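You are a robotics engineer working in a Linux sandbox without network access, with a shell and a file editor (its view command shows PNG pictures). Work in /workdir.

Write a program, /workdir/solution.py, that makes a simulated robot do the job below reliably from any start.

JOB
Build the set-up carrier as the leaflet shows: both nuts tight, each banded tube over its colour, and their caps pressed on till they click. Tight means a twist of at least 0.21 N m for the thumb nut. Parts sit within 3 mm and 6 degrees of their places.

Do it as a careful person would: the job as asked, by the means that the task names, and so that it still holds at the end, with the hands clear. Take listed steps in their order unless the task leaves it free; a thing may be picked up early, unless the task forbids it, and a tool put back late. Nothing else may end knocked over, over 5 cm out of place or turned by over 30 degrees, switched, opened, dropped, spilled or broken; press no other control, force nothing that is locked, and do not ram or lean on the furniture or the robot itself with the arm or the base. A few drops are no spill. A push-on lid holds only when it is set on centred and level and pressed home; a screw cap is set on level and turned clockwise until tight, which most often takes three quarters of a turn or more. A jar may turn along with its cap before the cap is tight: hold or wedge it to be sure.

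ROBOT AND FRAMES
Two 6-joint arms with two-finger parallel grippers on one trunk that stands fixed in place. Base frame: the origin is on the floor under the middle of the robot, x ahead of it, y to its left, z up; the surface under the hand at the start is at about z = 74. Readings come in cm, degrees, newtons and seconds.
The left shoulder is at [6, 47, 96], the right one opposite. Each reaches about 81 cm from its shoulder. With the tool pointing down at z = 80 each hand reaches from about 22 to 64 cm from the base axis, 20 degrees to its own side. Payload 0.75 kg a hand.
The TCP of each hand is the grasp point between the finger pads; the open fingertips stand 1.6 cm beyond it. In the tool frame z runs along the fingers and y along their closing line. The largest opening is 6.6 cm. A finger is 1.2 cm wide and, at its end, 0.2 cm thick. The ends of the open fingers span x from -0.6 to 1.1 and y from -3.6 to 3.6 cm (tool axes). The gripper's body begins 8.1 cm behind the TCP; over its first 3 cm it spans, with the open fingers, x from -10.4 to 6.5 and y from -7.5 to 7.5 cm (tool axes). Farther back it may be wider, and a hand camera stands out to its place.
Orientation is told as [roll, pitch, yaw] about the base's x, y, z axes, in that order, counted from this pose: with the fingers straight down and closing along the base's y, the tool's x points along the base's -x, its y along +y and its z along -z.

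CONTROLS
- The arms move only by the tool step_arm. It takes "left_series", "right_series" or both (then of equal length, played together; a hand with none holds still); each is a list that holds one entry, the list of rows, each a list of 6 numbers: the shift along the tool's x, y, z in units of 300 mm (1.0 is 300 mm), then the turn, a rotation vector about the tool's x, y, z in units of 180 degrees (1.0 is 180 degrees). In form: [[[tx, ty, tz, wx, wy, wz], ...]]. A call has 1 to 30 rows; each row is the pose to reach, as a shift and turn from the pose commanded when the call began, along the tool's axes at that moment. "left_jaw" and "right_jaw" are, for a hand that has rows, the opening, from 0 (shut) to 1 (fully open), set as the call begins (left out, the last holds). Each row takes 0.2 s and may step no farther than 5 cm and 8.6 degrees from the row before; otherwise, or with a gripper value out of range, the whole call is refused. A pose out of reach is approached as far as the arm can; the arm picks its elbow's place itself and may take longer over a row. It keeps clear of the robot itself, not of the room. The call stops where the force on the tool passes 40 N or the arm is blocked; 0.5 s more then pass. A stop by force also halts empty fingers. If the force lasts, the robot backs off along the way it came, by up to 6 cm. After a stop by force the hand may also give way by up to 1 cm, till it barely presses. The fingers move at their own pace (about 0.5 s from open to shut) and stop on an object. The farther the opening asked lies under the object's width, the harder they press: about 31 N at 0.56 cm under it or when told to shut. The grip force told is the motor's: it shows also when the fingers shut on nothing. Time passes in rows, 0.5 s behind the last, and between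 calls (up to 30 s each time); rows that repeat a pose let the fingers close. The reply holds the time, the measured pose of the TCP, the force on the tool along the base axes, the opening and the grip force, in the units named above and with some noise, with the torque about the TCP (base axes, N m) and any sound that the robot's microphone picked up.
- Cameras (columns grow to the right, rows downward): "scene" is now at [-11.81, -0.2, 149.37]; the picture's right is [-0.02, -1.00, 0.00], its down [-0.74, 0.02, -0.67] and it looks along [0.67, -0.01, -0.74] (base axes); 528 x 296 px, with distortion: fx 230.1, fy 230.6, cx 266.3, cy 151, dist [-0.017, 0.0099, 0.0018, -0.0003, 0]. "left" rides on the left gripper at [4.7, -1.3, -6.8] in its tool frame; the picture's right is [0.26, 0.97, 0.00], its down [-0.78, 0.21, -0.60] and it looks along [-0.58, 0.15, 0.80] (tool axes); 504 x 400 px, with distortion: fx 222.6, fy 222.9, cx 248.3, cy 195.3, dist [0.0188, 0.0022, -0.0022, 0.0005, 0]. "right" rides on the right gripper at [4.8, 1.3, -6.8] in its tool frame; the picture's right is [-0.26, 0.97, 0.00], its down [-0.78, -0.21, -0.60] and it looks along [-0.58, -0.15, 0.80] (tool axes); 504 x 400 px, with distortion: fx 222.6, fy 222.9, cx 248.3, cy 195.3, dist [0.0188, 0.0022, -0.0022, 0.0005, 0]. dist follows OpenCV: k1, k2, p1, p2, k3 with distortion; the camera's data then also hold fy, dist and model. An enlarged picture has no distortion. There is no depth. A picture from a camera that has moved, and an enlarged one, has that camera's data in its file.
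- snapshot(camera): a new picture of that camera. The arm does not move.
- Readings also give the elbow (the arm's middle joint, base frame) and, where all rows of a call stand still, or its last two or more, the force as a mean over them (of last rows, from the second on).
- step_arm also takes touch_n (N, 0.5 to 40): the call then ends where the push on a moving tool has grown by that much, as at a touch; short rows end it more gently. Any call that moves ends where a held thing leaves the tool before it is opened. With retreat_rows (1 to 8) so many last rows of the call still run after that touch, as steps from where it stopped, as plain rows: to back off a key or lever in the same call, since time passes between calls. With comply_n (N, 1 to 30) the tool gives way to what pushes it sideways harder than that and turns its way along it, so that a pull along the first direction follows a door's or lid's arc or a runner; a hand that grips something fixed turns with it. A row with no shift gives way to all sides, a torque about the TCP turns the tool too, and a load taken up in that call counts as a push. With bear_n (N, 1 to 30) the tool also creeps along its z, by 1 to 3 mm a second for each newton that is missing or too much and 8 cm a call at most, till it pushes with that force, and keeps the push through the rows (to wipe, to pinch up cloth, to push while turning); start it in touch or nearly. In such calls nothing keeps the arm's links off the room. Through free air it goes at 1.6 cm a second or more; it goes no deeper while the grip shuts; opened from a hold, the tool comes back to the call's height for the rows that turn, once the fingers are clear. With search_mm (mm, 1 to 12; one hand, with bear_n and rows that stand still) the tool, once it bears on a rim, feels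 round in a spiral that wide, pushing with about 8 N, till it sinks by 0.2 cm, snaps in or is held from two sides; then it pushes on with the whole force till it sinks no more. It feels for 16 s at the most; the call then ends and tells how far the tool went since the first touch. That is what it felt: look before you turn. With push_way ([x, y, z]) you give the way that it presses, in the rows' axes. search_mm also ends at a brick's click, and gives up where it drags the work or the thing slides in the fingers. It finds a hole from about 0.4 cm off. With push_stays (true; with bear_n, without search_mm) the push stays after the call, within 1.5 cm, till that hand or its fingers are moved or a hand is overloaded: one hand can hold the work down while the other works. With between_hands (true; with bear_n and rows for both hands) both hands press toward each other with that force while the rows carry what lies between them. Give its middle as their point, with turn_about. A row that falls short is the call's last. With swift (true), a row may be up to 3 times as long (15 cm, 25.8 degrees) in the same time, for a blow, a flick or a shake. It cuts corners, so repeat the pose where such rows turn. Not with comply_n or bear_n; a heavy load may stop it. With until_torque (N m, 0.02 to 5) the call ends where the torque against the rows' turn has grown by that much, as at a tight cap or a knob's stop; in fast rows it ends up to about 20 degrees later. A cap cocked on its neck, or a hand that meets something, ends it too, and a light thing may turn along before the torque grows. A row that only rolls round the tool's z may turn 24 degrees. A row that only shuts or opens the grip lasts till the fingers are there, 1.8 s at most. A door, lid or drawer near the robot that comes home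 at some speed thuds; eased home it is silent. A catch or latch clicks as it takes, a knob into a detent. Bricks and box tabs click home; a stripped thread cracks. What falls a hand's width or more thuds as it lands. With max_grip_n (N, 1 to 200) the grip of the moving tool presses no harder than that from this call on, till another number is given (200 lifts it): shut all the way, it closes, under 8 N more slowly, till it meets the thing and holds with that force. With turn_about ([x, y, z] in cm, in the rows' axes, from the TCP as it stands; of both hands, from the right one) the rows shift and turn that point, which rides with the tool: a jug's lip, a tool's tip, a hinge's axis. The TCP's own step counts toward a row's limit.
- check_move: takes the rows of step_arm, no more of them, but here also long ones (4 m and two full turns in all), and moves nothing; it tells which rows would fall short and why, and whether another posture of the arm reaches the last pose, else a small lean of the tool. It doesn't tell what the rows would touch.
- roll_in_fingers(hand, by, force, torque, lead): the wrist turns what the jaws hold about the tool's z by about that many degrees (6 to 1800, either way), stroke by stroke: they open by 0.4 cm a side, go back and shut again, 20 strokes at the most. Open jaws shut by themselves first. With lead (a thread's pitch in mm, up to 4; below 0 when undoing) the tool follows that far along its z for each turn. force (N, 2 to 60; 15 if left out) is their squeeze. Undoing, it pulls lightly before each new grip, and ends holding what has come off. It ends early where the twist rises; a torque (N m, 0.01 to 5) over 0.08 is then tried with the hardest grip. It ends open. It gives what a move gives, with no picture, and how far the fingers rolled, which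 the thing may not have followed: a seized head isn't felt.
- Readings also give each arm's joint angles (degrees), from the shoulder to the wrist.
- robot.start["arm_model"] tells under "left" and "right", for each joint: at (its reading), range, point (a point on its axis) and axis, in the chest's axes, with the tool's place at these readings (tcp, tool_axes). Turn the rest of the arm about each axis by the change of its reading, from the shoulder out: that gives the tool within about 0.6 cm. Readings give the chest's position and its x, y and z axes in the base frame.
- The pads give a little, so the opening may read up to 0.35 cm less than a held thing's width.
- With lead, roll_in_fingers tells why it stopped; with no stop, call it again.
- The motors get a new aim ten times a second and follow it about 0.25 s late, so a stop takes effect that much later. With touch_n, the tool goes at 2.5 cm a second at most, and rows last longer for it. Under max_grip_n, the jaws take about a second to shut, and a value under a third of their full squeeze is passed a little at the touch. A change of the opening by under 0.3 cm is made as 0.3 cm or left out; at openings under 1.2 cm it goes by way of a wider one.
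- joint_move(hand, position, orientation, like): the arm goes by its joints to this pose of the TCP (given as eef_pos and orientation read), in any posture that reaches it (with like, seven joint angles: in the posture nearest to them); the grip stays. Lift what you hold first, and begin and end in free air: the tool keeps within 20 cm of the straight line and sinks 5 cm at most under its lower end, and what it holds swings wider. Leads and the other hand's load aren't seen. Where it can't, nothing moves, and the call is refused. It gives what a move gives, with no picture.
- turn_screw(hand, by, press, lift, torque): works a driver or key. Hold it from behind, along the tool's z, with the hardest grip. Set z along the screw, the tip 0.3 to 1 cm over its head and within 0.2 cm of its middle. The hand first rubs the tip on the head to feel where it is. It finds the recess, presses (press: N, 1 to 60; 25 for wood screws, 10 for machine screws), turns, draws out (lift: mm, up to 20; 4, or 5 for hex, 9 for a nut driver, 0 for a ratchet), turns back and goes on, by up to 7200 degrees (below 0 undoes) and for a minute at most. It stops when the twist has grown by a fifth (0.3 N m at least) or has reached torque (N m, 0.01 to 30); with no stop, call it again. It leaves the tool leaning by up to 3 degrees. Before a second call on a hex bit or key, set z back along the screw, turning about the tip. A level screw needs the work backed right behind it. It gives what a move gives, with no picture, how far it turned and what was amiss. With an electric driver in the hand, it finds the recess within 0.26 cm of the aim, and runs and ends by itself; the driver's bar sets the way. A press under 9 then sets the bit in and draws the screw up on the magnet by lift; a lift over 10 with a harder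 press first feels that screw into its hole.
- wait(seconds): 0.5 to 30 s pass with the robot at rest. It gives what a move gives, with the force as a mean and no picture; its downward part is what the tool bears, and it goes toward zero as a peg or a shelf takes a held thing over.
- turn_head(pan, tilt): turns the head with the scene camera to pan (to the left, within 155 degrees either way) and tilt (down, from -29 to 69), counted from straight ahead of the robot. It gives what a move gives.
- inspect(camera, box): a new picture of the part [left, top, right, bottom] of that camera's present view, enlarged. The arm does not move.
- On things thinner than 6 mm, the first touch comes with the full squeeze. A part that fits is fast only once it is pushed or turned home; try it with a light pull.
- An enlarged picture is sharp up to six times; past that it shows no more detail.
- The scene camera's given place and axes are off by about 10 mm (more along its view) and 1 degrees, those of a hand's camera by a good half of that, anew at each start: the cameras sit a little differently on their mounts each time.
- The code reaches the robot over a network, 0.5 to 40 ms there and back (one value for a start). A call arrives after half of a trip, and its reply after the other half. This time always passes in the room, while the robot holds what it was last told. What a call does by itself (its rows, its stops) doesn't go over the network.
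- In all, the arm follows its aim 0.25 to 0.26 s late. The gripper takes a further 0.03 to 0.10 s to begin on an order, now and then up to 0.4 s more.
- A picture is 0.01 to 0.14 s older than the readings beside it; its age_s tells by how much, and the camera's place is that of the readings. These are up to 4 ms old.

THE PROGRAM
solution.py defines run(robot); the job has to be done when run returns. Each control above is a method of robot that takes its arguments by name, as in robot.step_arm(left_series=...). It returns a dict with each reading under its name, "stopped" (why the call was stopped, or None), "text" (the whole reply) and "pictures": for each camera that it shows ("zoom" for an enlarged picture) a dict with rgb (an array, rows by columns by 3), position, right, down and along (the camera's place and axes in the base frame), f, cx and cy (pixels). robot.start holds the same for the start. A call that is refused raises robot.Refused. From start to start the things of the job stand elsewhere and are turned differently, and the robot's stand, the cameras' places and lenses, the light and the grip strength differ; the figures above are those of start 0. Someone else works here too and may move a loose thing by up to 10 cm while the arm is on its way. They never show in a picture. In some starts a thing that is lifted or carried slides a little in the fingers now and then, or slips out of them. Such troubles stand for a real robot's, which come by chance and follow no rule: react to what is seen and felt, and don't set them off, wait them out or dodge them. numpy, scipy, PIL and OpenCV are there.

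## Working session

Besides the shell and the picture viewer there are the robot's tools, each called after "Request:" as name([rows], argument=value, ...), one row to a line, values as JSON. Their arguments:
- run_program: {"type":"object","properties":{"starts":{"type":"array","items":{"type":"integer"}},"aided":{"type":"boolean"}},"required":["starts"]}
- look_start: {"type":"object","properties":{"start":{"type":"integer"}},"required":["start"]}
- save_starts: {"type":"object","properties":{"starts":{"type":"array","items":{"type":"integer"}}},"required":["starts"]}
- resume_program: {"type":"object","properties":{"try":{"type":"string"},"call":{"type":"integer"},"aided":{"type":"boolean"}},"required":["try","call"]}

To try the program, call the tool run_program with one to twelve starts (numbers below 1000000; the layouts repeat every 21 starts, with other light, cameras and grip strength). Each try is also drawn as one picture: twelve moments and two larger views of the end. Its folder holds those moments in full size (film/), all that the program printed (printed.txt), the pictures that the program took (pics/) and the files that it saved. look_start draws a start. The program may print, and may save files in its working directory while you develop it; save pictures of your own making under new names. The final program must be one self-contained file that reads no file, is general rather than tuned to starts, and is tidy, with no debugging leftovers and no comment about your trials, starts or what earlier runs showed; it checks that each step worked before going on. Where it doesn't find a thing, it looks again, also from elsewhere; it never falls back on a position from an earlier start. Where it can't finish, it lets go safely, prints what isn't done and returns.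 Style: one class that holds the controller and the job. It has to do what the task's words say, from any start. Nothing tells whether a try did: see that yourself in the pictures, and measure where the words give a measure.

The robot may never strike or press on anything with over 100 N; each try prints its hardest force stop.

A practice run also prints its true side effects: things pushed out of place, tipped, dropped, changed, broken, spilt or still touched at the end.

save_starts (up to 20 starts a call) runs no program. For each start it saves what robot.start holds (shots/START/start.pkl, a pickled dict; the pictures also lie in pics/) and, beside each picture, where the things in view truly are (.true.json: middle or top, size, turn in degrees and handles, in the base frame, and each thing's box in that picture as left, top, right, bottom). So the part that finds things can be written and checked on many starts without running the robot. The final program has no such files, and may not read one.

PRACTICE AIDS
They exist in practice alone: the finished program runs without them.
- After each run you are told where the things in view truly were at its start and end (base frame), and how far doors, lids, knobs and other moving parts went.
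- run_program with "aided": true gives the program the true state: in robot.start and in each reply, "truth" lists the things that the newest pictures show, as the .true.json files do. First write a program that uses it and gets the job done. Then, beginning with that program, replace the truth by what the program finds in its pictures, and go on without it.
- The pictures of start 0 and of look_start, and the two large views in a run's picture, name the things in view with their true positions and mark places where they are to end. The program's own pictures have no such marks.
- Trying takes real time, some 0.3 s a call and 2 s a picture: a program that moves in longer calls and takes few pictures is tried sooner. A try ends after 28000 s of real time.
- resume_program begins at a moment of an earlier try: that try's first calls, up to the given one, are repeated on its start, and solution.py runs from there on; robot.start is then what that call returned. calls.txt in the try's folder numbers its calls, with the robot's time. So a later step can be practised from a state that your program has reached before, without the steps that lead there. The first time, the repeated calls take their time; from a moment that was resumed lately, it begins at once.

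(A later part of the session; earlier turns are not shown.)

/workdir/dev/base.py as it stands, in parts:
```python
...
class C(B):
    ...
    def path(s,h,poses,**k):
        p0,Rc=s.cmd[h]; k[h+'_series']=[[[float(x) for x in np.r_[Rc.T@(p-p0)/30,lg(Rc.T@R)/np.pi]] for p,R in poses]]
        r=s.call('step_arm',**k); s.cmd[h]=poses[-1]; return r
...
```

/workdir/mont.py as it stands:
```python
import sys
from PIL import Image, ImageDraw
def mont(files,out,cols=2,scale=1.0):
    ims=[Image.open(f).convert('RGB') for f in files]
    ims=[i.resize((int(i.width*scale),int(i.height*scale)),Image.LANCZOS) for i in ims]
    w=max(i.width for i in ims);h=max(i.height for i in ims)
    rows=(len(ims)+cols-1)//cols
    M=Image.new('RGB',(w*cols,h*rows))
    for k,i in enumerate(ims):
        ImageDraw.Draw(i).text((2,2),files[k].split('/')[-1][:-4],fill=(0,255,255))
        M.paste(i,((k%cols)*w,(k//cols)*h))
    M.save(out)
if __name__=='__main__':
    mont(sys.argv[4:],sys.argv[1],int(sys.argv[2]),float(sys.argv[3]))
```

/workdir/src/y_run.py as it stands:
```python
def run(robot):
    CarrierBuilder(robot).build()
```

Request:
run_program(starts=[315,316,319,322,323,324,327,329,330,321,334,335])

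```text
start 315: the program ran to its end; ended at 1252 s after 758 calls; force stops 0; side effects: none; picture: runs/026_start315/film.png
truly, at the start (base frame, cm): short yellow cup middle [59.6, 18.1, 77.6], turned 177.0 degrees; short yellow cup middle [45.7, 26.9, 77.6], turned -20.0 degrees; short yellow cup middle [53.5, 27.3, 77.6], turned 15.0 degrees; short yellow cup middle [57.9, -1.9, 77.6], turned -67.0 degrees; keeper plate middle [35.5, -6.0, 76.6], turned -90.0 degrees; blue-banded master tube middle [47.5, -29.5, 80.4], turned -90.0 degrees; white-banded master tube middle [55.5, -29.5, 80.4], turned -90.0 degrees; green-banded master tube middle [47.5, -36.5, 80.4], turned -90.0 degrees; orange-banded master tube middle [55.5, -36.5, 80.4], turned -90.0 degrees; thumb nut middle [26.4, 13.4, 75.1], turned -103.0 degrees; thumb nut middle [40.4, 19.3, 75.7], turned -72.0 degrees; small red cap middle [61.2, -14.5, 75.3], turned 116.0 degrees; small red cap middle [29.1, -13.2, 75.6], turned -131.0 degrees; carrier kit board middle [44.0, -6.0, 75.5], turned -90.0 degrees; set-up carrier middle [49.0, -6.0, 77.4], turned -90.0 degrees; green hose plug middle [55.6, -45.5, 74.7], turned -90.0 degrees
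truly, at the end (base frame, cm): short yellow cup middle [48.9, -9.1, 79.4], turned 141.0 degrees; short yellow cup middle [48.9, -2.9, 79.4], turned -42.0 degrees; short yellow cup middle [48.9, 3.2, 79.4], turned -8.0 degrees; short yellow cup middle [48.9, -15.3, 79.4], turned -69.0 degrees; keeper plate middle [48.9, -6.1, 77.8], turned -90.0 degrees; blue-banded master tube middle [48.9, 3.3, 83.0], turned -52.0 degrees; white-banded master tube middle [48.9, -2.9, 83.0], turned -63.0 degrees; green-banded master tube middle [49.0, -9.1, 83.0], turned -63.0 degrees; orange-banded master tube middle [48.9, -15.3, 83.0], turned -66.0 degrees; thumb nut middle [48.9, -21.5, 78.9], turned 102.0 degrees; thumb nut middle [48.9, 9.5, 78.9], turned -86.0 degrees; small red cap middle [49.0, -9.1, 88.2], turned 147.0 degrees; small red cap middle [48.9, -2.9, 88.2], turned -144.0 degrees; small red cap middle [48.9, 3.3, 88.2], turned 90.0 degrees; small red cap middle [48.9, -15.3, 88.2], turned -38.0 degrees; brown mailer right front ear middle [40.3, 64.0, 74.1], turned to -0.0 degrees (shut 90.0, open 0.0)
truly, parts that move: brown mailer right front ear turns from 90 (shut) to 0 (open) degrees: -0 at the start, -0 to -0 on the way, -0 at the end; brown mailer right inner wall turns from 90 (shut) to 0 (open) degrees: 0 at the start, 0 to 0 on the way, 0 at the end; brown mailer right wall top turns from 90 (shut) to 0 (open) degrees: 0 at the start, 0 to 0 on the way, 0 at the end
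The carrier is built.

start 316: the program ran to its end; ended at 1232 s after 789 calls; force stops 0; side effects: none; picture: runs/026_start316/film.png
truly, at the start (base frame, cm): short yellow cup middle [40.0, 35.3, 77.6], turned 18.0 degrees; short yellow cup middle [60.3, 20.5, 77.6], turned 5.0 degrees; short yellow cup middle [57.6, 6.4, 77.6], turned -123.0 degrees; short yellow cup middle [28.6, 26.1, 77.6], turned 1.0 degrees; keeper plate middle [35.5, 4.0, 76.6], turned -90.0 degrees; blue-banded master tube middle [47.5, -19.5, 80.4], turned -90.0 degrees; white-banded master tube middle [55.5, -19.5, 80.4], turned -90.0 degrees; green-banded master tube middle [47.5, -26.5, 80.4], turned -90.0 degrees; orange-banded master tube middle [55.5, -26.5, 80.4], turned -90.0 degrees; thumb nut middle [59.4, 14.1, 75.7], turned 111.0 degrees; thumb nut middle [41.6, 26.3, 75.7], turned -47.0 degrees; small red cap middle [26.8, 2.1, 75.3], turned -161.0 degrees; small red cap middle [29.5, -4.0, 75.6], turned 50.0 degrees; small red cap middle [41.4, -32.8, 74.7], turned -96.0 degrees; small red cap middle [28.2, -25.2, 75.6], turned 111.0 degrees; carrier kit board middle [44.0, 4.0, 75.5], turned -90.0 degrees
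truly, at the end (base frame, cm): short yellow cup middle [49.0, 7.1, 79.4], turned -5.0 degrees; short yellow cup middle [49.0, 13.3, 79.4], turned -7.0 degrees; short yellow cup middle [49.0, -5.3, 79.4], turned -136.0 degrees; short yellow cup middle [49.0, 0.9, 79.4], turned -3.0 degrees; keeper plate middle [49.1, 3.9, 77.8], turned -90.0 degrees; blue-banded master tube middle [49.0, 13.3, 83.0], turned -40.0 degrees; white-banded master tube middle [49.0, 7.1, 83.0], turned -69.0 degrees; green-banded master tube middle [49.0, 0.9, 83.0], turned -69.0 degrees; orange-banded master tube middle [49.0, -5.4, 83.0], turned -68.0 degrees; thumb nut middle [49.0, -11.5, 78.9], turned 35.0 degrees; thumb nut middle [49.0, 19.5, 78.9], turned -84.0 degrees; small red cap middle [49.0, -5.4, 88.2], turned 82.0 degrees; small red cap middle [49.0, 13.3, 88.2], turned 75.0 degrees; small red cap middle [49.0, 0.9, 88.2], turned -115.0 degrees; small red cap middle [49.0, 7.1, 88.2], turned 59.0 degrees; brown mailer right inner wall middle [49.0, 66.1, 74.1], turned to 0.0 degrees (shut 90.0, open 0.0)
truly, parts that move: brown mailer right inner wall turns from 90 (shut) to 0 (open) degrees: 0 at the start, 0 to 0 on the way, 0 at the end
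The carrier is built.

start 319: the program ran to its end; ended at 1326 s after 821 calls; force stops 0; side effects: none; picture: runs/026_start319/film.png
truly, at the start (base frame, cm): short yellow cup middle [67.7, 30.5, 77.2], turned -95.0 degrees; short yellow cup middle [60.0, 30.0, 77.6], turned -90.0 degrees; short yellow cup middle [64.5, -5.1, 77.6], turned -76.0 degrees; short yellow cup middle [45.1, 32.7, 77.6], turned 103.0 degrees; keeper plate middle [40.5, -1.0, 76.6], turned -90.0 degrees; blue-banded master tube middle [52.5, -24.5, 80.4], turned -90.0 degrees; white-banded master tube middle [60.5, -24.5, 80.4], turned -90.0 degrees; green-banded master tube middle [52.5, -31.5, 80.4], turned -90.0 degrees; orange-banded master tube middle [60.5, -31.5, 80.4], turned -90.0 degrees; thumb nut middle [35.0, 28.3, 75.7], turned 61.0 degrees; thumb nut middle [52.2, 24.0, 75.7], turned 51.0 degrees; small red cap middle [33.1, 1.6, 75.6], turned 29.0 degrees; small red cap middle [31.8, -36.8, 75.2], turned -65.0 degrees; small red cap middle [31.8, -6.0, 75.3], turned -120.0 degrees; small red cap middle [65.2, -14.1, 75.6], turned -84.0 degrees; black hose plug middle [60.6, -63.1, 74.7], turned -90.0 degrees
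truly, at the end (base frame, cm): short yellow cup middle [53.9, -4.1, 79.4], turned -126.0 degrees; short yellow cup middle [53.9, 8.3, 79.4], turned -111.0 degrees; short yellow cup middle [54.0, -10.3, 79.4], turned -43.0 degrees; short yellow cup middle [53.9, 2.1, 79.4], turned 81.0 degrees; keeper plate middle [53.9, -1.0, 77.8], turned -90.0 degrees; blue-banded master tube middle [54.0, 8.3, 83.0], turned -36.0 degrees; white-banded master tube middle [54.0, 2.1, 83.0], turned -63.0 degrees; green-banded master tube middle [54.0, -4.1, 83.0], turned -65.0 degrees; orange-banded master tube middle [54.0, -10.3, 83.0], turned -67.0 degrees; thumb nut middle [54.0, 14.5, 78.9], turned 33.0 degrees; thumb nut middle [54.0, -16.5, 78.9], turned -26.0 degrees; small red cap middle [54.0, 8.3, 88.2], turned 49.0 degrees; small red cap middle [54.0, -4.1, 88.2], turned 109.0 degrees; small red cap middle [54.0, -10.3, 88.2], turned 74.0 degrees; small red cap middle [54.0, 2.1, 88.2], turned -84.0 degrees; brown mailer right front ear middle [45.3, 69.0, 74.1], turned to -0.0 degrees (shut 90.0, open 0.0)
truly, parts that move: brown mailer right front ear turns from 90 (shut) to 0 (open) degrees: -0 at the start, -0 to -0 on the way, -0 at the end
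The carrier is built.

start 322: the program ran to its end; ended at 1255 s after 790 calls; force stops 0; side effects: none; picture: runs/026_start322/film.png
truly, at the start (base frame, cm): short yellow cup middle [26.3, 23.5, 77.4], turned -38.0 degrees; short yellow cup middle [58.2, 10.3, 77.6], turned -56.0 degrees; short yellow cup middle [53.8, 23.4, 77.6], turned 94.0 degrees; short yellow cup middle [46.0, 30.0, 77.6], turned -90.0 degrees; keeper plate middle [35.5, -1.0, 76.6], turned -90.0 degrees; blue-banded master tube middle [47.5, -24.5, 80.4], turned -90.0 degrees; white-banded master tube middle [55.5, -24.5, 80.4], turned -90.0 degrees; green-banded master tube middle [47.5, -31.5, 80.4], turned -90.0 degrees; orange-banded master tube middle [55.5, -31.5, 80.4], turned -90.0 degrees; thumb nut middle [56.4, 29.8, 75.7], turned 36.0 degrees; thumb nut middle [42.3, 20.7, 75.7], turned 10.0 degrees; small red cap middle [42.1, -12.6, 75.6], turned -24.0 degrees; small red cap middle [46.8, -36.5, 75.4], turned -114.0 degrees; small red cap middle [56.2, -2.8, 75.6], turned -13.0 degrees; small red cap middle [38.6, -34.4, 75.6], turned 72.0 degrees; carrier kit board middle [44.0, -1.0, 75.5], turned -90.0 degrees
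truly, at the end (base frame, cm): short yellow cup middle [49.0, 8.3, 79.4], turned 88.0 degrees; short yellow cup middle [49.0, -10.3, 79.4], turned -60.0 degrees; short yellow cup middle [49.0, -4.1, 79.4], turned 71.0 degrees; short yellow cup middle [49.0, 2.1, 79.4], turned -113.0 degrees; keeper plate middle [49.0, -0.9, 77.8], turned -90.0 degrees; blue-banded master tube middle [49.0, 8.4, 83.0], turned -37.0 degrees; white-banded master tube middle [49.1, 2.2, 83.0], turned -66.0 degrees; green-banded master tube middle [49.1, -4.0, 83.0], turned -65.0 degrees; orange-banded master tube middle [49.0, -10.3, 83.0], turned -67.0 degrees; thumb nut middle [49.0, -16.5, 78.9], turned -62.0 degrees; thumb nut middle [49.0, 14.5, 78.9], turned -16.0 degrees; small red cap middle [49.0, 8.4, 88.2], turned 12.0 degrees; small red cap middle [49.0, -10.3, 88.2], turned 8.0 degrees; small red cap middle [49.1, 2.2, 88.2], turned -31.0 degrees; small red cap middle [49.1, -4.0, 88.2], turned 112.0 degrees; brown mailer right front ear middle [40.3, 69.0, 74.1], turned to -0.0 degrees (shut 90.0, open 0.0)
truly, parts that move: brown mailer right front ear turns from 90 (shut) to 0 (open) degrees: -0 at the start, -0 to -0 on the way, -0 at the end; brown mailer right inner wall turns from 90 (shut) to 0 (open) degrees: 0 at the start, 0 to 0 on the way, 0 at the end
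The carrier is built.

start 323: the program ran to its end; ended at 1237 s after 735 calls; force stops 0; side effects: none; picture: runs/026_start323/film.png
truly, at the start (base frame, cm): short yellow cup middle [40.8, 16.5, 77.6], turned 94.0 degrees; short yellow cup middle [49.2, 24.8, 77.6], turned -112.0 degrees; short yellow cup middle [57.8, 0.1, 77.6], turned 78.0 degrees; short yellow cup middle [32.9, 20.6, 77.6], turned -174.0 degrees; keeper plate middle [35.5, -6.0, 76.6], turned -90.0 degrees; blue-banded master tube middle [47.5, -29.5, 80.4], turned -90.0 degrees; white-banded master tube middle [55.5, -29.5, 80.4], turned -90.0 degrees; green-banded master tube middle [47.5, -36.5, 80.4], turned -90.0 degrees; orange-banded master tube middle [55.5, -36.5, 80.4], turned -90.0 degrees; thumb nut middle [28.3, 7.0, 75.7], turned -178.0 degrees; thumb nut middle [33.5, 28.0, 75.7], turned -46.0 degrees; small red cap middle [28.0, -19.5, 75.6], turned 70.0 degrees; small red cap middle [40.3, -43.0, 74.7], turned 93.0 degrees; small red cap middle [29.2, -4.2, 75.6], turned -162.0 degrees; carrier kit board middle [44.0, -6.0, 75.5], turned -90.0 degrees; set-up carrier middle [49.0, -6.0, 77.4], turned -90.0 degrees
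truly, at the end (base frame, cm): short yellow cup middle [49.0, -2.9, 79.4], turned 85.0 degrees; short yellow cup middle [49.0, -9.1, 79.4], turned -104.0 degrees; short yellow cup middle [49.0, -15.3, 79.4], turned 87.0 degrees; short yellow cup middle [49.0, 3.3, 79.4], turned -175.0 degrees; keeper plate middle [48.9, -6.1, 77.8], turned -90.0 degrees; blue-banded master tube middle [49.0, 3.3, 83.0], turned -63.0 degrees; white-banded master tube middle [49.1, -2.9, 83.0], turned -60.0 degrees; green-banded master tube middle [49.0, -9.1, 83.0], turned -62.0 degrees; orange-banded master tube middle [49.0, -15.3, 83.0], turned -66.0 degrees; thumb nut middle [48.9, -21.5, 78.9], turned 100.0 degrees; thumb nut middle [49.0, 9.5, 78.9], turned -90.0 degrees; small red cap middle [49.1, -2.9, 88.2], turned 33.0 degrees; small red cap middle [49.0, -9.1, 88.2], turned 50.0 degrees; small red cap middle [49.0, -15.3, 88.2], turned 177.0 degrees; small red cap middle [49.0, 3.3, 88.2], turned -142.0 degrees; brown mailer right front ear middle [40.3, 64.0, 74.1], turned to -0.0 degrees (shut 90.0, open 0.0)
truly, parts that move: brown mailer right front ear turns from 90 (shut) to 0 (open) degrees: -0 at the start, -0 to -0 on the way, -0 at the end; brown mailer right inner wall turns from 90 (shut) to 0 (open) degrees: 0 at the start, 0 to 0 on the way, 0 at the end
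The carrier is built.

start 324: the program ran to its end; ended at 1190 s after 726 calls; force stops 0; side effects: none; picture: runs/026_start324/film.png
truly, at the start (base frame, cm): short yellow cup middle [55.0, 17.5, 77.6], turned -90.0 degrees; short yellow cup middle [60.4, 26.2, 77.6], turned -62.0 degrees; short yellow cup middle [58.0, 9.3, 77.6], turned 88.0 degrees; short yellow cup middle [46.5, 23.0, 77.6], turned 81.0 degrees; keeper plate middle [35.5, -6.0, 76.6], turned -90.0 degrees; blue-banded master tube middle [47.5, -29.5, 80.4], turned -90.0 degrees; white-banded master tube middle [55.5, -29.5, 80.4], turned -90.0 degrees; green-banded master tube middle [47.5, -36.5, 80.4], turned -90.0 degrees; orange-banded master tube middle [55.5, -36.5, 80.4], turned -90.0 degrees; thumb nut middle [28.0, 18.2, 75.7], turned 28.0 degrees; thumb nut middle [35.9, 15.0, 75.7], turned -23.0 degrees; small red cap middle [38.2, -30.2, 75.6], turned -103.0 degrees; small red cap middle [29.3, -24.5, 75.6], turned 85.0 degrees; small red cap middle [42.7, -39.5, 75.6], turned -149.0 degrees; set-up carrier middle [49.0, -6.0, 77.4], turned -90.0 degrees; carrier kit board middle [44.0, -6.0, 75.5], turned -90.0 degrees
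truly, at the end (base frame, cm): short yellow cup middle [49.0, -2.9, 79.4], turned -108.0 degrees; short yellow cup middle [49.0, 3.3, 79.4], turned -87.0 degrees; short yellow cup middle [49.0, -9.1, 79.4], turned 72.0 degrees; short yellow cup middle [49.0, -15.3, 79.4], turned 42.0 degrees; keeper plate middle [49.1, -6.1, 77.8], turned -90.0 degrees; blue-banded master tube middle [49.0, 3.2, 83.0], turned -65.0 degrees; white-banded master tube middle [49.1, -2.9, 83.0], turned -63.0 degrees; green-banded master tube middle [49.1, -9.1, 83.0], turned -63.0 degrees; orange-banded master tube middle [49.0, -15.3, 83.0], turned -67.0 degrees; thumb nut middle [49.0, 9.5, 78.9], turned -4.0 degrees; thumb nut middle [48.9, -21.5, 78.9], turned -98.0 degrees; small red cap middle [49.0, -15.3, 88.2], turned 87.0 degrees; small red cap middle [49.1, -2.9, 88.2], turned -86.0 degrees; small red cap middle [49.1, -9.1, 88.2], turned 84.0 degrees; small red cap middle [49.0, 3.2, 88.2], turned -83.0 degrees; brown mailer right front ear middle [40.3, 64.0, 74.1], turned to -0.0 degrees (shut 90.0, open 0.0)
truly, parts that move: brown mailer right front ear turns from 90 (shut) to 0 (open) degrees: -0 at the start, -0 to -0 on the way, -0 at the end; brown mailer right inner wall turns from 90 (shut) to 0 (open) degrees: 0 at the start, 0 to 0 on the way, 0 at the end
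The carrier is built.

start 327: the program ran to its end; ended at 1233 s after 755 calls; force stops 0; side effects: none; picture: runs/026_start327/film.png
truly, at the start (base frame, cm): short yellow cup middle [63.1, 17.9, 77.6], turned 33.0 degrees; short yellow cup middle [63.5, 27.8, 77.6], turned 148.0 degrees; short yellow cup middle [51.0, 22.5, 77.6], turned -90.0 degrees; short yellow cup middle [33.5, 30.1, 77.6], turned 68.0 degrees; keeper plate middle [40.5, -1.0, 76.6], turned -90.0 degrees; blue-banded master tube middle [52.5, -24.5, 80.4], turned -90.0 degrees; white-banded master tube middle [60.5, -24.5, 80.4], turned -90.0 degrees; green-banded master tube middle [52.5, -31.5, 80.4], turned -90.0 degrees; orange-banded master tube middle [60.5, -31.5, 80.4], turned -90.0 degrees; thumb nut middle [31.5, 18.8, 75.0], turned 13.0 degrees; thumb nut middle [52.5, 30.4, 75.7], turned -161.0 degrees; small red cap middle [33.2, -8.0, 75.6], turned -15.0 degrees; small red cap middle [45.8, -35.1, 75.6], turned 78.0 degrees; small red cap middle [46.7, -7.5, 75.6], turned 103.0 degrees; brown mailer right front ear middle [45.3, 69.0, 74.1], turned to -0.0 degrees (shut 90.0, open 0.0); brown mailer front wall middle [45.2, 80.0, 74.1], turned to 0.0 degrees (shut 90.0, open 0.0)
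truly, at the end (base frame, cm): short yellow cup middle [54.0, 8.3, 79.4], turned 22.0 degrees; short yellow cup middle [54.0, -4.1, 79.4], turned 120.0 degrees; short yellow cup middle [54.0, 2.1, 79.4], turned -105.0 degrees; short yellow cup middle [54.0, -10.3, 79.4], turned 39.0 degrees; keeper plate middle [54.0, -1.0, 77.8], turned -90.0 degrees; blue-banded master tube middle [54.0, 8.3, 83.0], turned -37.0 degrees; white-banded master tube middle [54.0, 2.0, 83.0], turned -63.0 degrees; green-banded master tube middle [54.0, -4.2, 83.0], turned -66.0 degrees; orange-banded master tube middle [53.9, -10.4, 83.0], turned -69.0 degrees; thumb nut middle [54.0, -16.5, 78.9], turned -100.0 degrees; thumb nut middle [54.0, 14.5, 78.9], turned 155.0 degrees; small red cap middle [54.0, 8.3, 88.2], turned 9.0 degrees; small red cap middle [54.0, -4.2, 88.2], turned 133.0 degrees; small red cap middle [53.9, -10.4, 88.2], turned 85.0 degrees; small red cap middle [54.0, 2.0, 88.2], turned 113.0 degrees; brown mailer right front ear middle [45.3, 69.0, 74.1], turned to -0.0 degrees (shut 90.0, open 0.0)
truly, parts that move: brown mailer right front ear turns from 90 (shut) to 0 (open) degrees: -0 at the start, -0 to -0 on the way, -0 at the end; brown mailer front wall turns from 90 (shut) to 0 (open) degrees: 0 at the start, 0 to 0 on the way, 0 at the end; brown mailer right inner wall turns from 90 (shut) to 0 (open) degrees: 0 at the start, 0 to 0 on the way, 0 at the end
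The carrier is built.

start 329: the program ran to its end; ended at 1267 s after 778 calls; force stops 0; side effects: none; picture: runs/026_start329/film.png
truly, at the start (base frame, cm): short yellow cup middle [59.2, -7.4, 77.6], turned -23.0 degrees; short yellow cup middle [27.7, 7.9, 77.6], turned -25.0 degrees; short yellow cup middle [46.0, 17.5, 77.6], turned -90.0 degrees; short yellow cup middle [37.1, 26.6, 77.6], turned 165.0 degrees; keeper plate middle [35.5, -6.0, 76.6], turned -90.0 degrees; blue-banded master tube middle [47.5, -29.5, 80.4], turned -90.0 degrees; white-banded master tube middle [55.5, -29.5, 80.4], turned -90.0 degrees; green-banded master tube middle [47.5, -36.5, 80.4], turned -90.0 degrees; orange-banded master tube middle [55.5, -36.5, 80.4], turned -90.0 degrees; thumb nut middle [33.7, 15.2, 75.7], turned 149.0 degrees; thumb nut middle [26.1, 25.2, 75.4], turned -113.0 degrees; small red cap middle [56.8, -25.5, 75.6], turned 5.0 degrees; small red cap middle [29.0, -25.0, 75.6], turned 74.0 degrees; small red cap middle [46.6, -41.8, 75.3], turned 54.0 degrees; small red cap middle [41.5, -38.6, 75.6], turned 47.0 degrees; carrier kit board middle [44.0, -6.0, 75.5], turned -90.0 degrees
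truly, at the end (base frame, cm): short yellow cup middle [49.0, -9.1, 79.4], turned -3.0 degrees; short yellow cup middle [49.0, -15.3, 79.4], turned -57.0 degrees; short yellow cup middle [49.0, -2.9, 79.4], turned -101.0 degrees; short yellow cup middle [49.0, 3.3, 79.4], turned 153.0 degrees; keeper plate middle [49.1, -6.0, 77.8], turned -90.0 degrees; blue-banded master tube middle [49.0, 3.3, 83.0], turned -63.0 degrees; white-banded master tube middle [49.0, -2.9, 83.0], turned -64.0 degrees; green-banded master tube middle [49.0, -9.1, 83.0], turned -62.0 degrees; orange-banded master tube middle [49.0, -15.4, 83.0], turned -66.0 degrees; thumb nut middle [49.0, 9.5, 78.9], turned 131.0 degrees; thumb nut middle [49.0, -21.5, 78.9], turned 8.0 degrees; small red cap middle [49.0, -15.4, 88.2], turned -9.0 degrees; small red cap middle [49.0, -2.9, 88.2], turned 31.0 degrees; small red cap middle [49.0, 3.3, 88.2], turned -170.0 degrees; small red cap middle [49.0, -9.1, 88.2], turned 97.0 degrees; brown mailer right front ear middle [40.3, 64.0, 74.1], turned to -0.0 degrees (shut 90.0, open 0.0)
truly, parts that move: brown mailer right front ear turns from 90 (shut) to 0 (open) degrees: -0 at the start, -0 to -0 on the way, -0 at the end; brown mailer right inner wall turns from 90 (shut) to 0 (open) degrees: 0 at the start, 0 to 0 on the way, 0 at the end
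The carrier is built.

start 330: the program ran to its end; ended at 1286 s after 799 calls; force stops 0; side effects: none; picture: runs/026_start330/film.png
truly, at the start (base frame, cm): short yellow cup middle [58.1, 8.2, 77.6], turned 56.0 degrees; short yellow cup middle [57.7, 36.0, 77.6], turned 30.0 degrees; short yellow cup middle [43.3, 38.0, 77.6], turned -160.0 degrees; short yellow cup middle [38.7, 27.5, 77.6], turned -4.0 degrees; keeper plate middle [35.5, 4.0, 76.6], turned -90.0 degrees; blue-banded master tube middle [47.5, -19.5, 80.4], turned -90.0 degrees; white-banded master tube middle [55.5, -19.5, 80.4], turned -90.0 degrees; green-banded master tube middle [47.5, -26.5, 80.4], turned -90.0 degrees; orange-banded master tube middle [55.5, -26.5, 80.4], turned -90.0 degrees; thumb nut middle [41.9, -2.2, 75.7], turned -1.0 degrees; thumb nut middle [30.7, 35.4, 75.7], turned -180.0 degrees; small red cap middle [26.9, 12.8, 75.3], turned -103.0 degrees; small red cap middle [29.9, -25.4, 75.6], turned 57.0 degrees; small red cap middle [49.5, -32.8, 74.7], turned -46.0 degrees; small red cap middle [26.6, -18.5, 75.2], turned -124.0 degrees; carrier kit board middle [44.0, 4.0, 75.5], turned -90.0 degrees
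truly, at the end (base frame, cm): short yellow cup middle [49.0, -5.3, 79.4], turned 41.0 degrees; short yellow cup middle [49.0, 13.3, 79.4], turned 9.0 degrees; short yellow cup middle [49.0, 0.9, 79.4], turned 174.0 degrees; short yellow cup middle [49.0, 7.0, 79.4], turned -19.0 degrees; keeper plate middle [49.1, 4.0, 77.8], turned -90.0 degrees; blue-banded master tube middle [49.1, 13.2, 83.0], turned -24.0 degrees; white-banded master tube middle [49.0, 7.1, 83.0], turned -85.0 degrees; green-banded master tube middle [49.0, 0.9, 83.0], turned -69.0 degrees; orange-banded master tube middle [49.1, -5.4, 83.0], turned -62.0 degrees; thumb nut middle [49.0, -11.5, 78.9], turned -38.0 degrees; thumb nut middle [49.0, 19.5, 78.9], turned 139.0 degrees; small red cap middle [49.1, -5.4, 88.2], turned 8.0 degrees; small red cap middle [49.1, 13.2, 88.2], turned 100.0 degrees; small red cap middle [49.0, 7.1, 88.2], turned -88.0 degrees; small red cap middle [49.0, 0.9, 88.2], turned 96.0 degrees; brown mailer right inner wall middle [49.0, 66.1, 74.1], turned to 0.0 degrees (shut 90.0, open 0.0)
truly, parts that move: brown mailer right inner wall turns from 90 (shut) to 0 (open) degrees: 0 at the start, 0 to 0 on the way, 0 at the end
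The carrier is built.

start 321: the program ran to its end; ended at 1765 s after 1141 calls; force stops 0; side effects: none; picture: runs/026_start321/film.png
truly, at the start (base frame, cm): short yellow cup middle [37.8, 21.6, 77.6], turned -137.0 degrees; short yellow cup middle [37.8, 38.9, 77.6], turned 69.0 degrees; short yellow cup middle [72.1, 39.2, 77.3], turned -91.0 degrees; short yellow cup middle [52.5, 32.5, 77.6], turned -74.0 degrees; keeper plate middle [45.5, 9.0, 76.6], turned -90.0 degrees; blue-banded master tube middle [57.5, -14.5, 80.4], turned -90.0 degrees; white-banded master tube middle [65.5, -14.5, 80.4], turned -90.0 degrees; green-banded master tube middle [57.5, -21.5, 80.4], turned -90.0 degrees; orange-banded master tube middle [65.5, -21.5, 80.4], turned -90.0 degrees; thumb nut middle [41.3, 31.6, 75.7], turned 144.0 degrees; thumb nut middle [55.8, 39.2, 75.7], turned -21.0 degrees; small red cap middle [39.2, 8.6, 75.6], turned 43.0 degrees; small red cap middle [38.2, -12.4, 75.6], turned 103.0 degrees; small red cap middle [46.7, -24.3, 75.6], turned 67.0 degrees; small red cap middle [40.7, -23.4, 75.6], turned -22.0 degrees; carrier kit board middle [54.0, 9.0, 75.5], turned -90.0 degrees
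truly, at the end (base frame, cm): short yellow cup middle [59.0, 12.0, 79.4], turned -131.0 degrees; short yellow cup middle [59.0, 18.2, 79.4], turned 55.0 degrees; short yellow cup middle [59.0, -0.4, 79.4], turned -126.0 degrees; short yellow cup middle [59.0, 5.8, 79.4], turned -94.0 degrees; keeper plate middle [59.0, 8.9, 77.8], turned -90.0 degrees; blue-banded master tube middle [59.0, 18.2, 83.0], turned -54.0 degrees; white-banded master tube middle [59.0, 12.0, 83.0], turned -55.0 degrees; green-banded master tube middle [59.0, 5.8, 83.0], turned -111.0 degrees; orange-banded master tube middle [59.0, -0.4, 83.0], turned -68.0 degrees; thumb nut middle [58.9, -6.6, 78.9], turned 62.0 degrees; thumb nut middle [59.0, 24.4, 78.9], turned -65.0 degrees; small red cap middle [59.0, 18.2, 88.2], turned 64.0 degrees; small red cap middle [59.0, 12.0, 88.2], turned 131.0 degrees; small red cap middle [59.0, 5.8, 88.2], turned 24.0 degrees; small red cap middle [59.0, -0.4, 88.2], turned -61.0 degrees; brown mailer right front ear middle [50.3, 79.0, 74.1], turned to -0.0 degrees (shut 90.0, open 0.0)
truly, parts that move: brown mailer right front ear turns from 90 (shut) to 0 (open) degrees: -0 at the start, -0 to -0 on the way, -0 at the end
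The carrier is built.

start 334: the program ran to its end; ended at 1287 s after 778 calls; force stops 0; side effects: none; picture: runs/026_start334/film.png
truly, at the start (base frame, cm): short yellow cup middle [33.4, 7.7, 77.6], turned 172.0 degrees; short yellow cup middle [67.6, 32.4, 77.2], turned -62.0 degrees; short yellow cup middle [62.8, 3.3, 77.6], turned -86.0 degrees; short yellow cup middle [39.2, 22.0, 77.6], turned 95.0 degrees; keeper plate middle [40.5, -1.0, 76.6], turned -90.0 degrees; blue-banded master tube middle [52.5, -24.5, 80.4], turned -90.0 degrees; white-banded master tube middle [60.5, -24.5, 80.4], turned -90.0 degrees; green-banded master tube middle [52.5, -31.5, 80.4], turned -90.0 degrees; orange-banded master tube middle [60.5, -31.5, 80.4], turned -90.0 degrees; thumb nut middle [31.3, 27.7, 75.1], turned 86.0 degrees; thumb nut middle [34.5, 15.1, 75.7], turned -81.0 degrees; small red cap middle [34.2, -9.6, 75.6], turned -60.0 degrees; small red cap middle [31.4, -22.9, 75.2], turned 157.0 degrees; small red cap middle [38.5, -35.3, 75.6], turned -109.0 degrees; carrier kit board middle [49.0, -1.0, 75.5], turned -90.0 degrees; black hose plug middle [60.6, -63.1, 74.7], turned -90.0 degrees
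truly, at the end (base frame, cm): short yellow cup middle [54.1, -4.1, 79.4], turned 165.0 degrees; short yellow cup middle [54.1, 2.1, 79.4], turned -90.0 degrees; short yellow cup middle [54.1, -10.3, 79.4], turned -112.0 degrees; short yellow cup middle [54.1, 8.3, 79.4], turned 94.0 degrees; keeper plate middle [54.0, -1.0, 77.8], turned -90.0 degrees; blue-banded master tube middle [54.1, 8.3, 83.0], turned -33.0 degrees; white-banded master tube middle [54.1, 2.1, 83.0], turned -65.0 degrees; green-banded master tube middle [54.1, -4.0, 83.0], turned -63.0 degrees; orange-banded master tube middle [54.1, -10.3, 83.0], turned -68.0 degrees; thumb nut middle [54.1, -16.5, 78.9], turned -44.0 degrees; thumb nut middle [54.0, 14.5, 78.9], turned -79.0 degrees; small red cap middle [54.1, 8.3, 88.2], turned -35.0 degrees; small red cap middle [54.1, -10.3, 88.2], turned 86.0 degrees; small red cap middle [54.1, -4.0, 88.2], turned 24.0 degrees; small red cap middle [54.1, 2.1, 88.2], turned -33.0 degrees; brown mailer right front ear middle [45.3, 69.0, 74.1], turned to -0.0 degrees (shut 90.0, open 0.0)
truly, parts that move: brown mailer right front ear turns from 90 (shut) to 0 (open) degrees: -0 at the start, -0 to -0 on the way, -0 at the end; brown mailer right inner wall turns from 90 (shut) to 0 (open) degrees: 0 at the start, 0 to 0 on the way, 0 at the end
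The carrier is built.

start 335: the program ran to its end; ended at 1255 s after 805 calls; force stops 0; side effects: none; picture: runs/026_start335/film.png
truly, at the start (base frame, cm): short yellow cup middle [62.4, 10.2, 77.6], turned 29.0 degrees; short yellow cup middle [64.1, 19.3, 77.6], turned 44.0 degrees; short yellow cup middle [47.9, 17.0, 77.6], turned 160.0 degrees; short yellow cup middle [55.7, 18.2, 77.6], turned -72.0 degrees; keeper plate middle [40.5, -6.0, 76.6], turned -90.0 degrees; blue-banded master tube middle [52.5, -29.5, 80.4], turned -90.0 degrees; white-banded master tube middle [60.5, -29.5, 80.4], turned -90.0 degrees; green-banded master tube middle [52.5, -36.5, 80.4], turned -90.0 degrees; orange-banded master tube middle [60.5, -36.5, 80.4], turned -90.0 degrees; thumb nut middle [62.8, 28.8, 75.7], turned -71.0 degrees; thumb nut middle [42.8, 23.7, 75.7], turned 100.0 degrees; small red cap middle [42.8, -42.6, 74.7], turned 104.0 degrees; small red cap middle [44.7, -32.1, 75.6], turned -176.0 degrees; small red cap middle [33.2, -28.7, 75.6], turned 47.0 degrees; small red cap middle [40.0, -34.1, 75.6], turned -27.0 degrees; carrier kit board middle [49.0, -6.0, 75.5], turned -90.0 degrees
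truly, at the end (base frame, cm): short yellow cup middle [54.1, -9.1, 79.4], turned -2.0 degrees; short yellow cup middle [54.1, -2.9, 79.4], turned 24.0 degrees; short yellow cup middle [54.1, -15.3, 79.4], turned 133.0 degrees; short yellow cup middle [54.0, 3.3, 79.4], turned -84.0 degrees; keeper plate middle [54.1, -5.9, 77.8], turned -90.0 degrees; blue-banded master tube middle [54.0, 3.3, 83.0], turned -34.0 degrees; white-banded master tube middle [54.1, -2.9, 83.0], turned -63.0 degrees; green-banded master tube middle [54.1, -9.0, 83.0], turned -64.0 degrees; orange-banded master tube middle [54.1, -15.2, 83.0], turned -68.0 degrees; thumb nut middle [54.0, 9.5, 78.9], turned -116.0 degrees; thumb nut middle [54.0, -21.5, 78.9], turned 24.0 degrees; small red cap middle [54.1, -15.2, 88.2], turned 55.0 degrees; small red cap middle [54.1, -2.9, 88.2], turned 174.0 degrees; small red cap middle [54.0, 3.3, 88.2], turned -1.0 degrees; small red cap middle [54.1, -9.0, 88.2], turned 22.0 degrees; brown mailer right front ear middle [45.3, 64.0, 74.1], turned to -0.0 degrees (shut 90.0, open 0.0)
truly, parts that move: brown mailer right front ear turns from 90 (shut) to 0 (open) degrees: -0 at the start, -0 to -0 on the way, -0 at the end
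The carrier is built.
```

```bash
cd /workdir; ls runs/026_start321 ; head -5 runs/026_start321/calls.txt | cut -c1-250; for d in runs/026_*; do echo "$d: $(cat $d/printed.txt | tr '\n' ' ')"; done; cut -d' ' -f2- runs/026_start321/calls.txt | sed -E 's/[-0-9.]+/N/g' | cut -c1-140 | sort | uniq -c | sort -rn | head -20
```

```text
calls.txt
film
film.png
pics
printed.txt
solution.py
1 3.0 s step_arm
2 5.1 s step_arm
3 6.4 s turn_head
4 7.4 s wait
5 7.5 s snapshot
runs/026_start315: The carrier is built. 
runs/026_start316: The carrier is built. 
runs/026_start319: The carrier is built. 
runs/026_start321: The carrier is built. 
runs/026_start322: The carrier is built. 
runs/026_start323: The carrier is built. 
runs/026_start324: The carrier is built. 
runs/026_start327: The carrier is built. 
runs/026_start329: The carrier is built. 
runs/026_start330: The carrier is built. 
runs/026_start334: The carrier is built. 
runs/026_start335: The carrier is built. 
    806 N s step_arm
    167 N s wait
    158 N s snapshot
      9 N s inspect
      1 N s turn_head
```

View /workdir/runs/026_start321/film.png

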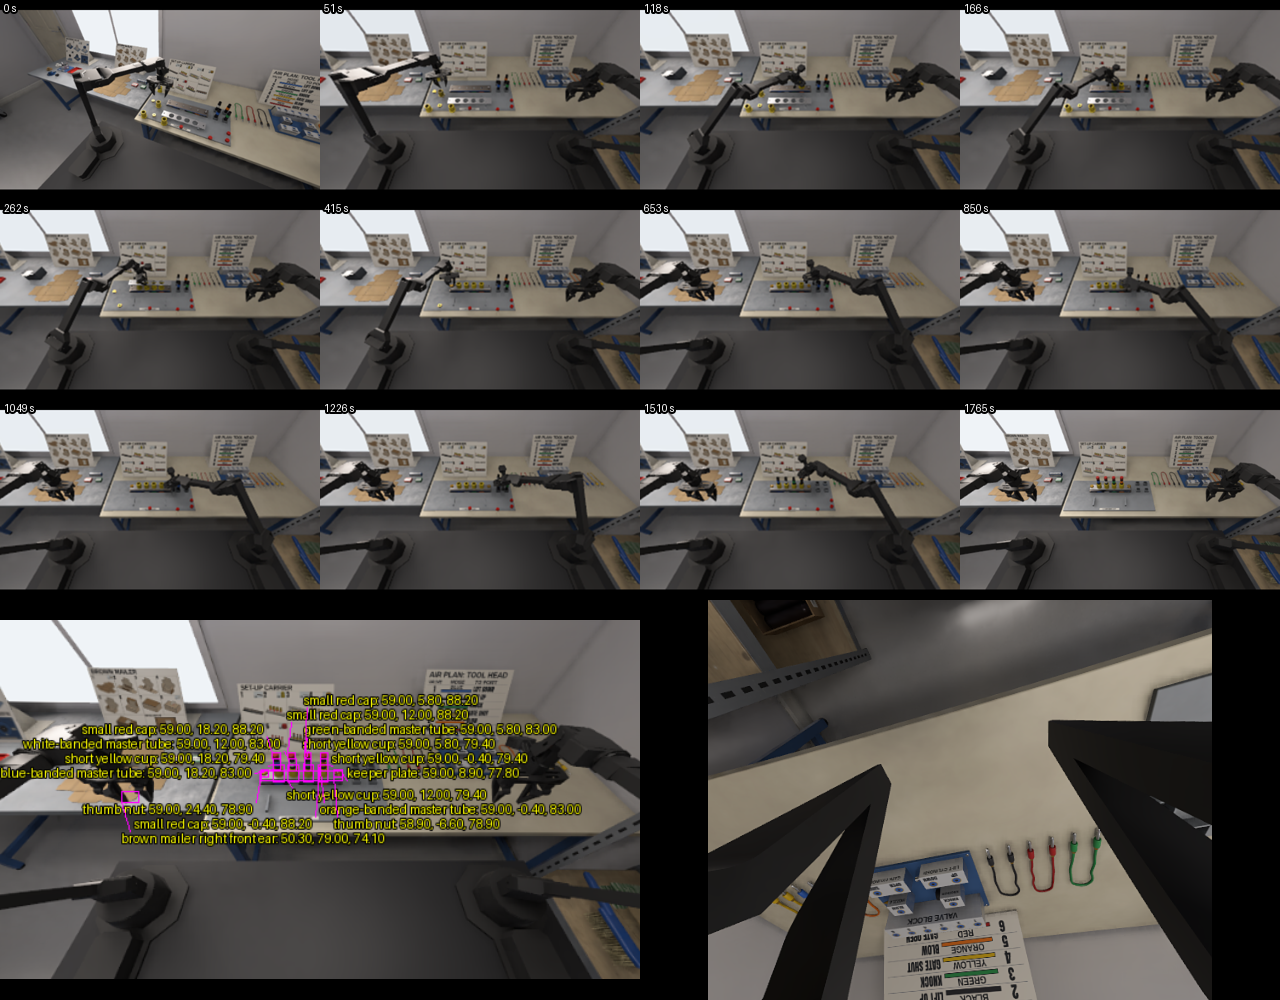

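```bash
cd /workdir && for d in runs/026_*; do echo "$d: $(grep inspect $d/calls.txt | awk '{print $1"@"int($2)}' | tr '\n' ' ') snaps $(grep -c snapshot $d/calls.txt)"; done; ls runs/026_start321/pics | tail -4; python3 mont.py v/end26.png 4 0.6 $(for d in runs/026_*; do ls $d/pics/*zoom*.png $d/pics/*zoom*.jpg 2>/dev/null | sort -V | tail -1; done)
```

```text
runs/026_start315: 6@10 7@11 41@69 42@69 439@862 440@862 713@1196 714@1196 758@1251  snaps 136
runs/026_start316: 6@9 7@10 40@69 41@69 454@813 455@813 789@1231  snaps 135
runs/026_start319: 6@8 7@9 40@67 41@67 483@882 484@882 821@1325  snaps 143
runs/026_start321: 6@7 7@8 40@67 41@67 320@522 321@522 715@1214 716@1214 1141@1765  snaps 158
runs/026_start322: 6@11 7@11 40@69 41@69 479@876 480@876 790@1254  snaps 143
runs/026_start323: 6@10 7@10 41@69 42@69 341@591 342@591 458@872 459@872 735@1236  snaps 133
runs/026_start324: 6@10 7@10 40@68 41@68 438@837 439@837 726@1189  snaps 133
runs/026_start327: 6@7 7@8 40@66 41@66 469@874 470@874 755@1233  snaps 141
runs/026_start329: 6@10 7@10 40@68 41@68 483@908 484@908 778@1267  snaps 143
runs/026_start330: 6@9 7@10 40@66 41@66 434@792 435@792 799@1286  snaps 142
runs/026_start334: 6@8 7@9 41@69 42@69 467@880 468@880 737@1237 738@1237 778@1286  snaps 140
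runs/026_start335: 6@9 7@10 40@69 41@69 518@904 519@905 701@1128 702@1128 805@1255  snaps 141
995_right.json
995_right.png
998_right.json
998_right.png
```

View /workdir/v/end26.png

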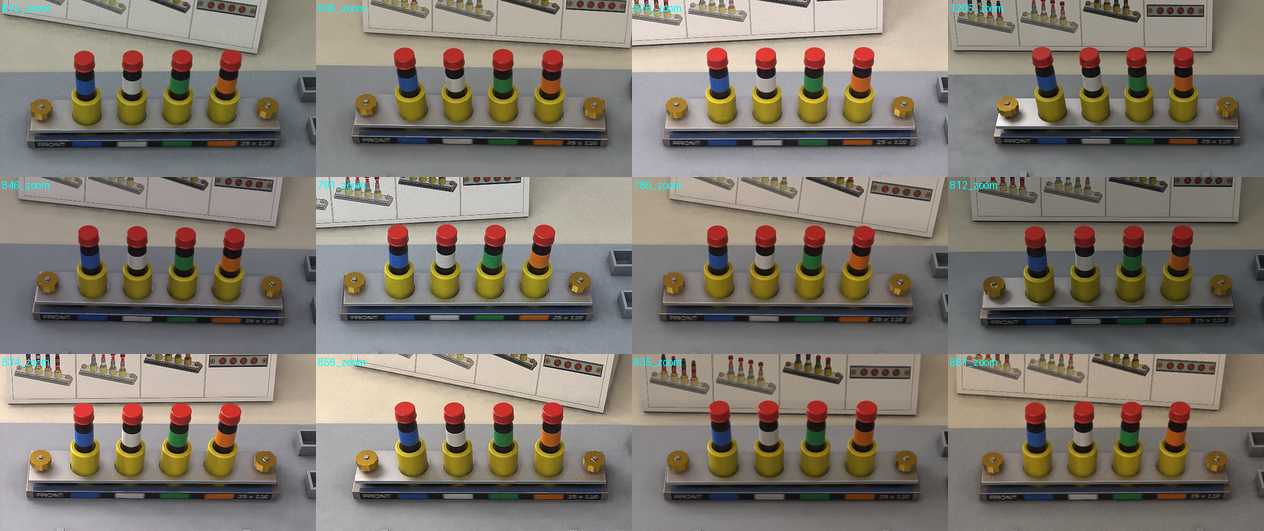

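```bash
cd /workdir && python3 - <<'EOF'
import glob,os,subprocess
fs=[]
for s,n in ((315,713),(321,320),(323,341),(334,737),(335,701)):
    P=sorted(glob.glob(f'runs/026_start{s}/pics/*.png'),key=lambda f:int(os.path.basename(f).split('_')[0]))
    num=lambda f:int(os.path.basename(f).split('_')[0])
    b=[f for f in P if num(f)<n and 'zoom' not in f][-4:]+[f for f in P if num(f)>n and 'zoom' not in f][:1]
    print(s,[os.path.basename(f) for f in b]); fs+=b
subprocess.run(['python3','mont.py','v/lost26.png','5','0.6']+fs)
EOF
```

```text
315 ['695_right.png', '702_right.png', '705_right.png', '708_right.png', '714_right.png']
321 ['274_left.png', '277_left.png', '295_left.png', '311_left.png', '327_left.png']
323 ['279_left.png', '298_left.png', '314_left.png', '330_left.png', '346_left.png']
334 ['721_right.png', '724_right.png', '727_right.png', '736_right.png', '746_right.png']
335 ['680_right.png', '688_right.png', '691_right.png', '696_right.png', '706_right.png']
```

```bash
cd /workdir && cat > dev/lost.py <<'EOF'
import glob,os,subprocess,sys
fs=[]; num=lambda f:int(os.path.basename(f).split('_')[0])
for a in sys.argv[2:]:
    s,k=a.split(':')
    P=sorted(glob.glob(f'runs/{sys.argv[1]}_start{s}/pics/*.png'),key=num)
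    n=num([f for f in P if 'zoom' in f][int(k)])
    b=[f for f in P if num(f)<n and 'zoom' not in f][-4:]+[f for f in P if num(f)>n and 'zoom' not in f][:1]
    print(s,n,[os.path.basename(f) for f in b]); fs+=b
subprocess.run(['python3','mont.py','v/lost.png','5','0.6']+fs)
EOF
python3 dev/lost.py 026 315:6 321:4 323:4 334:6 335:6
```

```text
315 766 ['746_right.png', '749_right.png', '754_right.png', '764_right.png', '770_right.png']
321 361 ['327_left.png', '344_left.png', '350_left.png', '357_left.png', '365_left.png']
323 383 ['365_right.png', '368_right.png', '371_right.png', '374_right.png', '388_right.png']
334 793 ['770_right.png', '775_right.png', '782_right.png', '791_right.png', '797_right.png']
335 755 ['736_right.png', '746_right.png', '750_right.png', '753_right.png', '759_right.png']
```

View /workdir/v/lost.png

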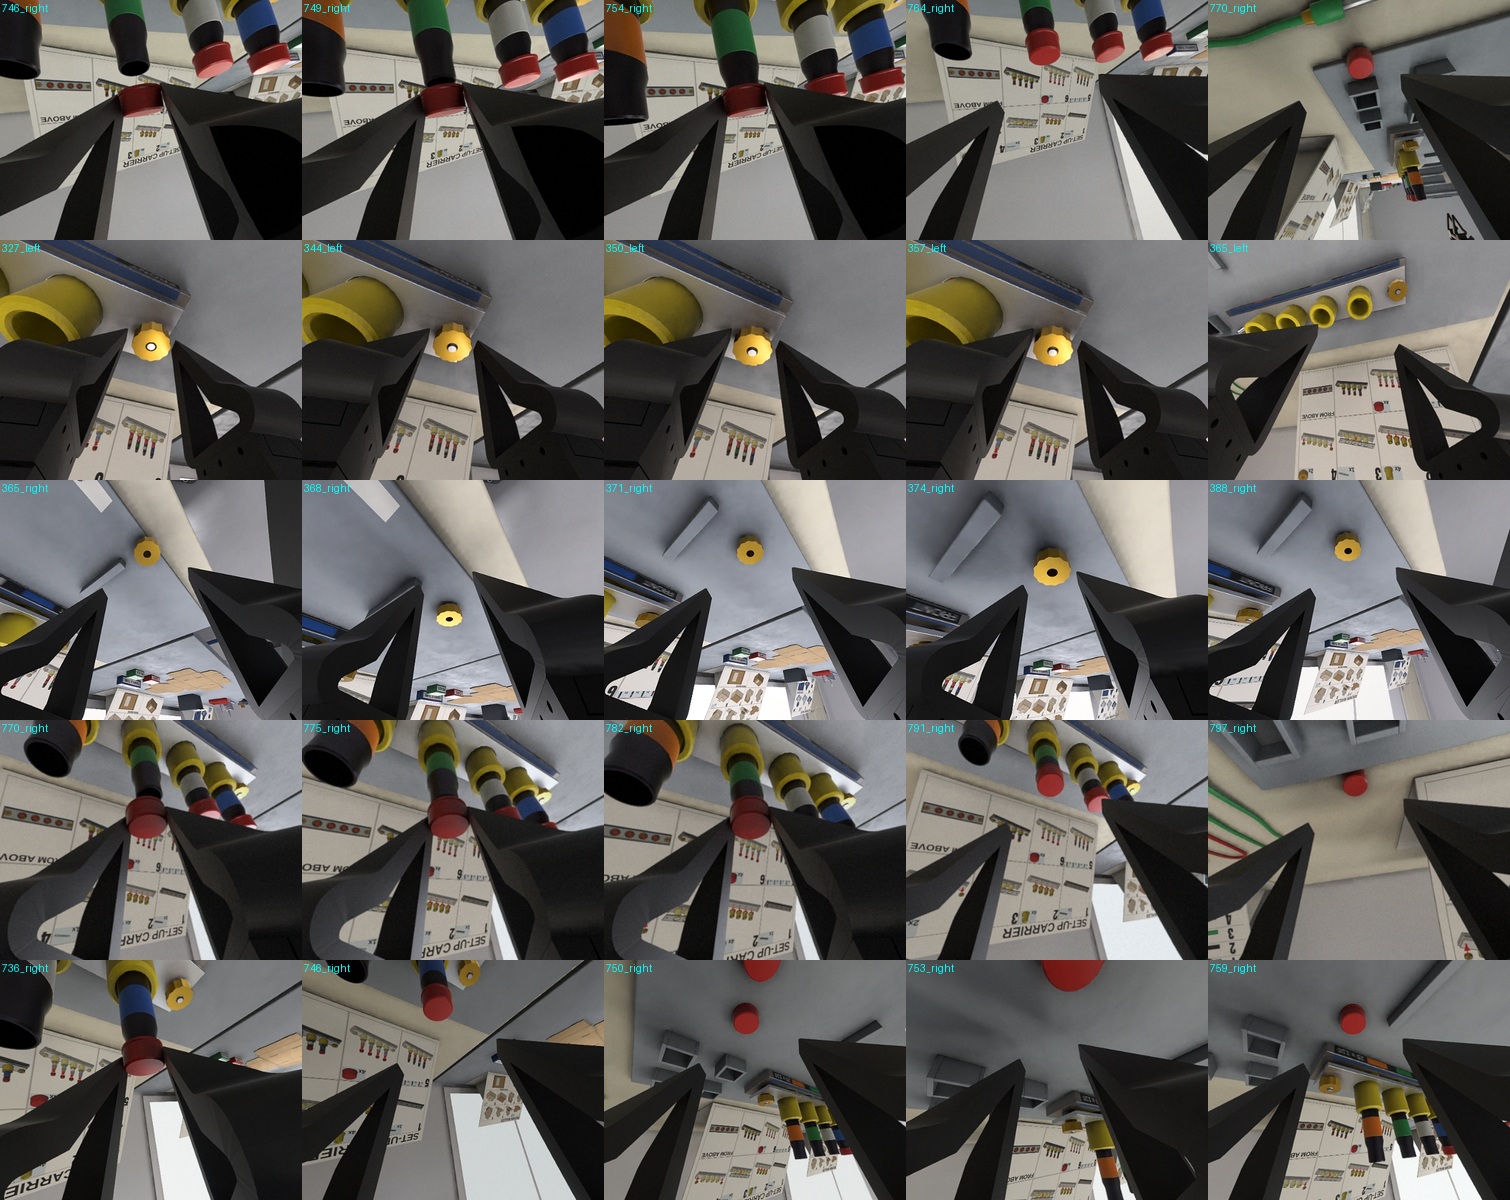

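```bash
cd /workdir && P=runs/026_start321/pics; ls $P | grep png | sort -n | awk -F_ '($1>=40 && $1<=52) || ($1>=360 && $1<=400)' | tr '\n' ' '; python3 mont.py v/n321.png 4 0.7 $(ls $P | grep png | sort -n | awk -F_ -v P=$P '($1>=40 && $1<=52 && $2 ~ /zoom/) || ($1>=360 && $1<=392) {print P"/"$0}')
```

```text
043_left.png 046_left.png 049_zoom.png 050_zoom.png 361_zoom.png 362_zoom.png 365_left.png 369_right.png 373_left.png 378_right.png 382_left.png 386_right.png 390_left.png 394_left.png 397_left.png 
```

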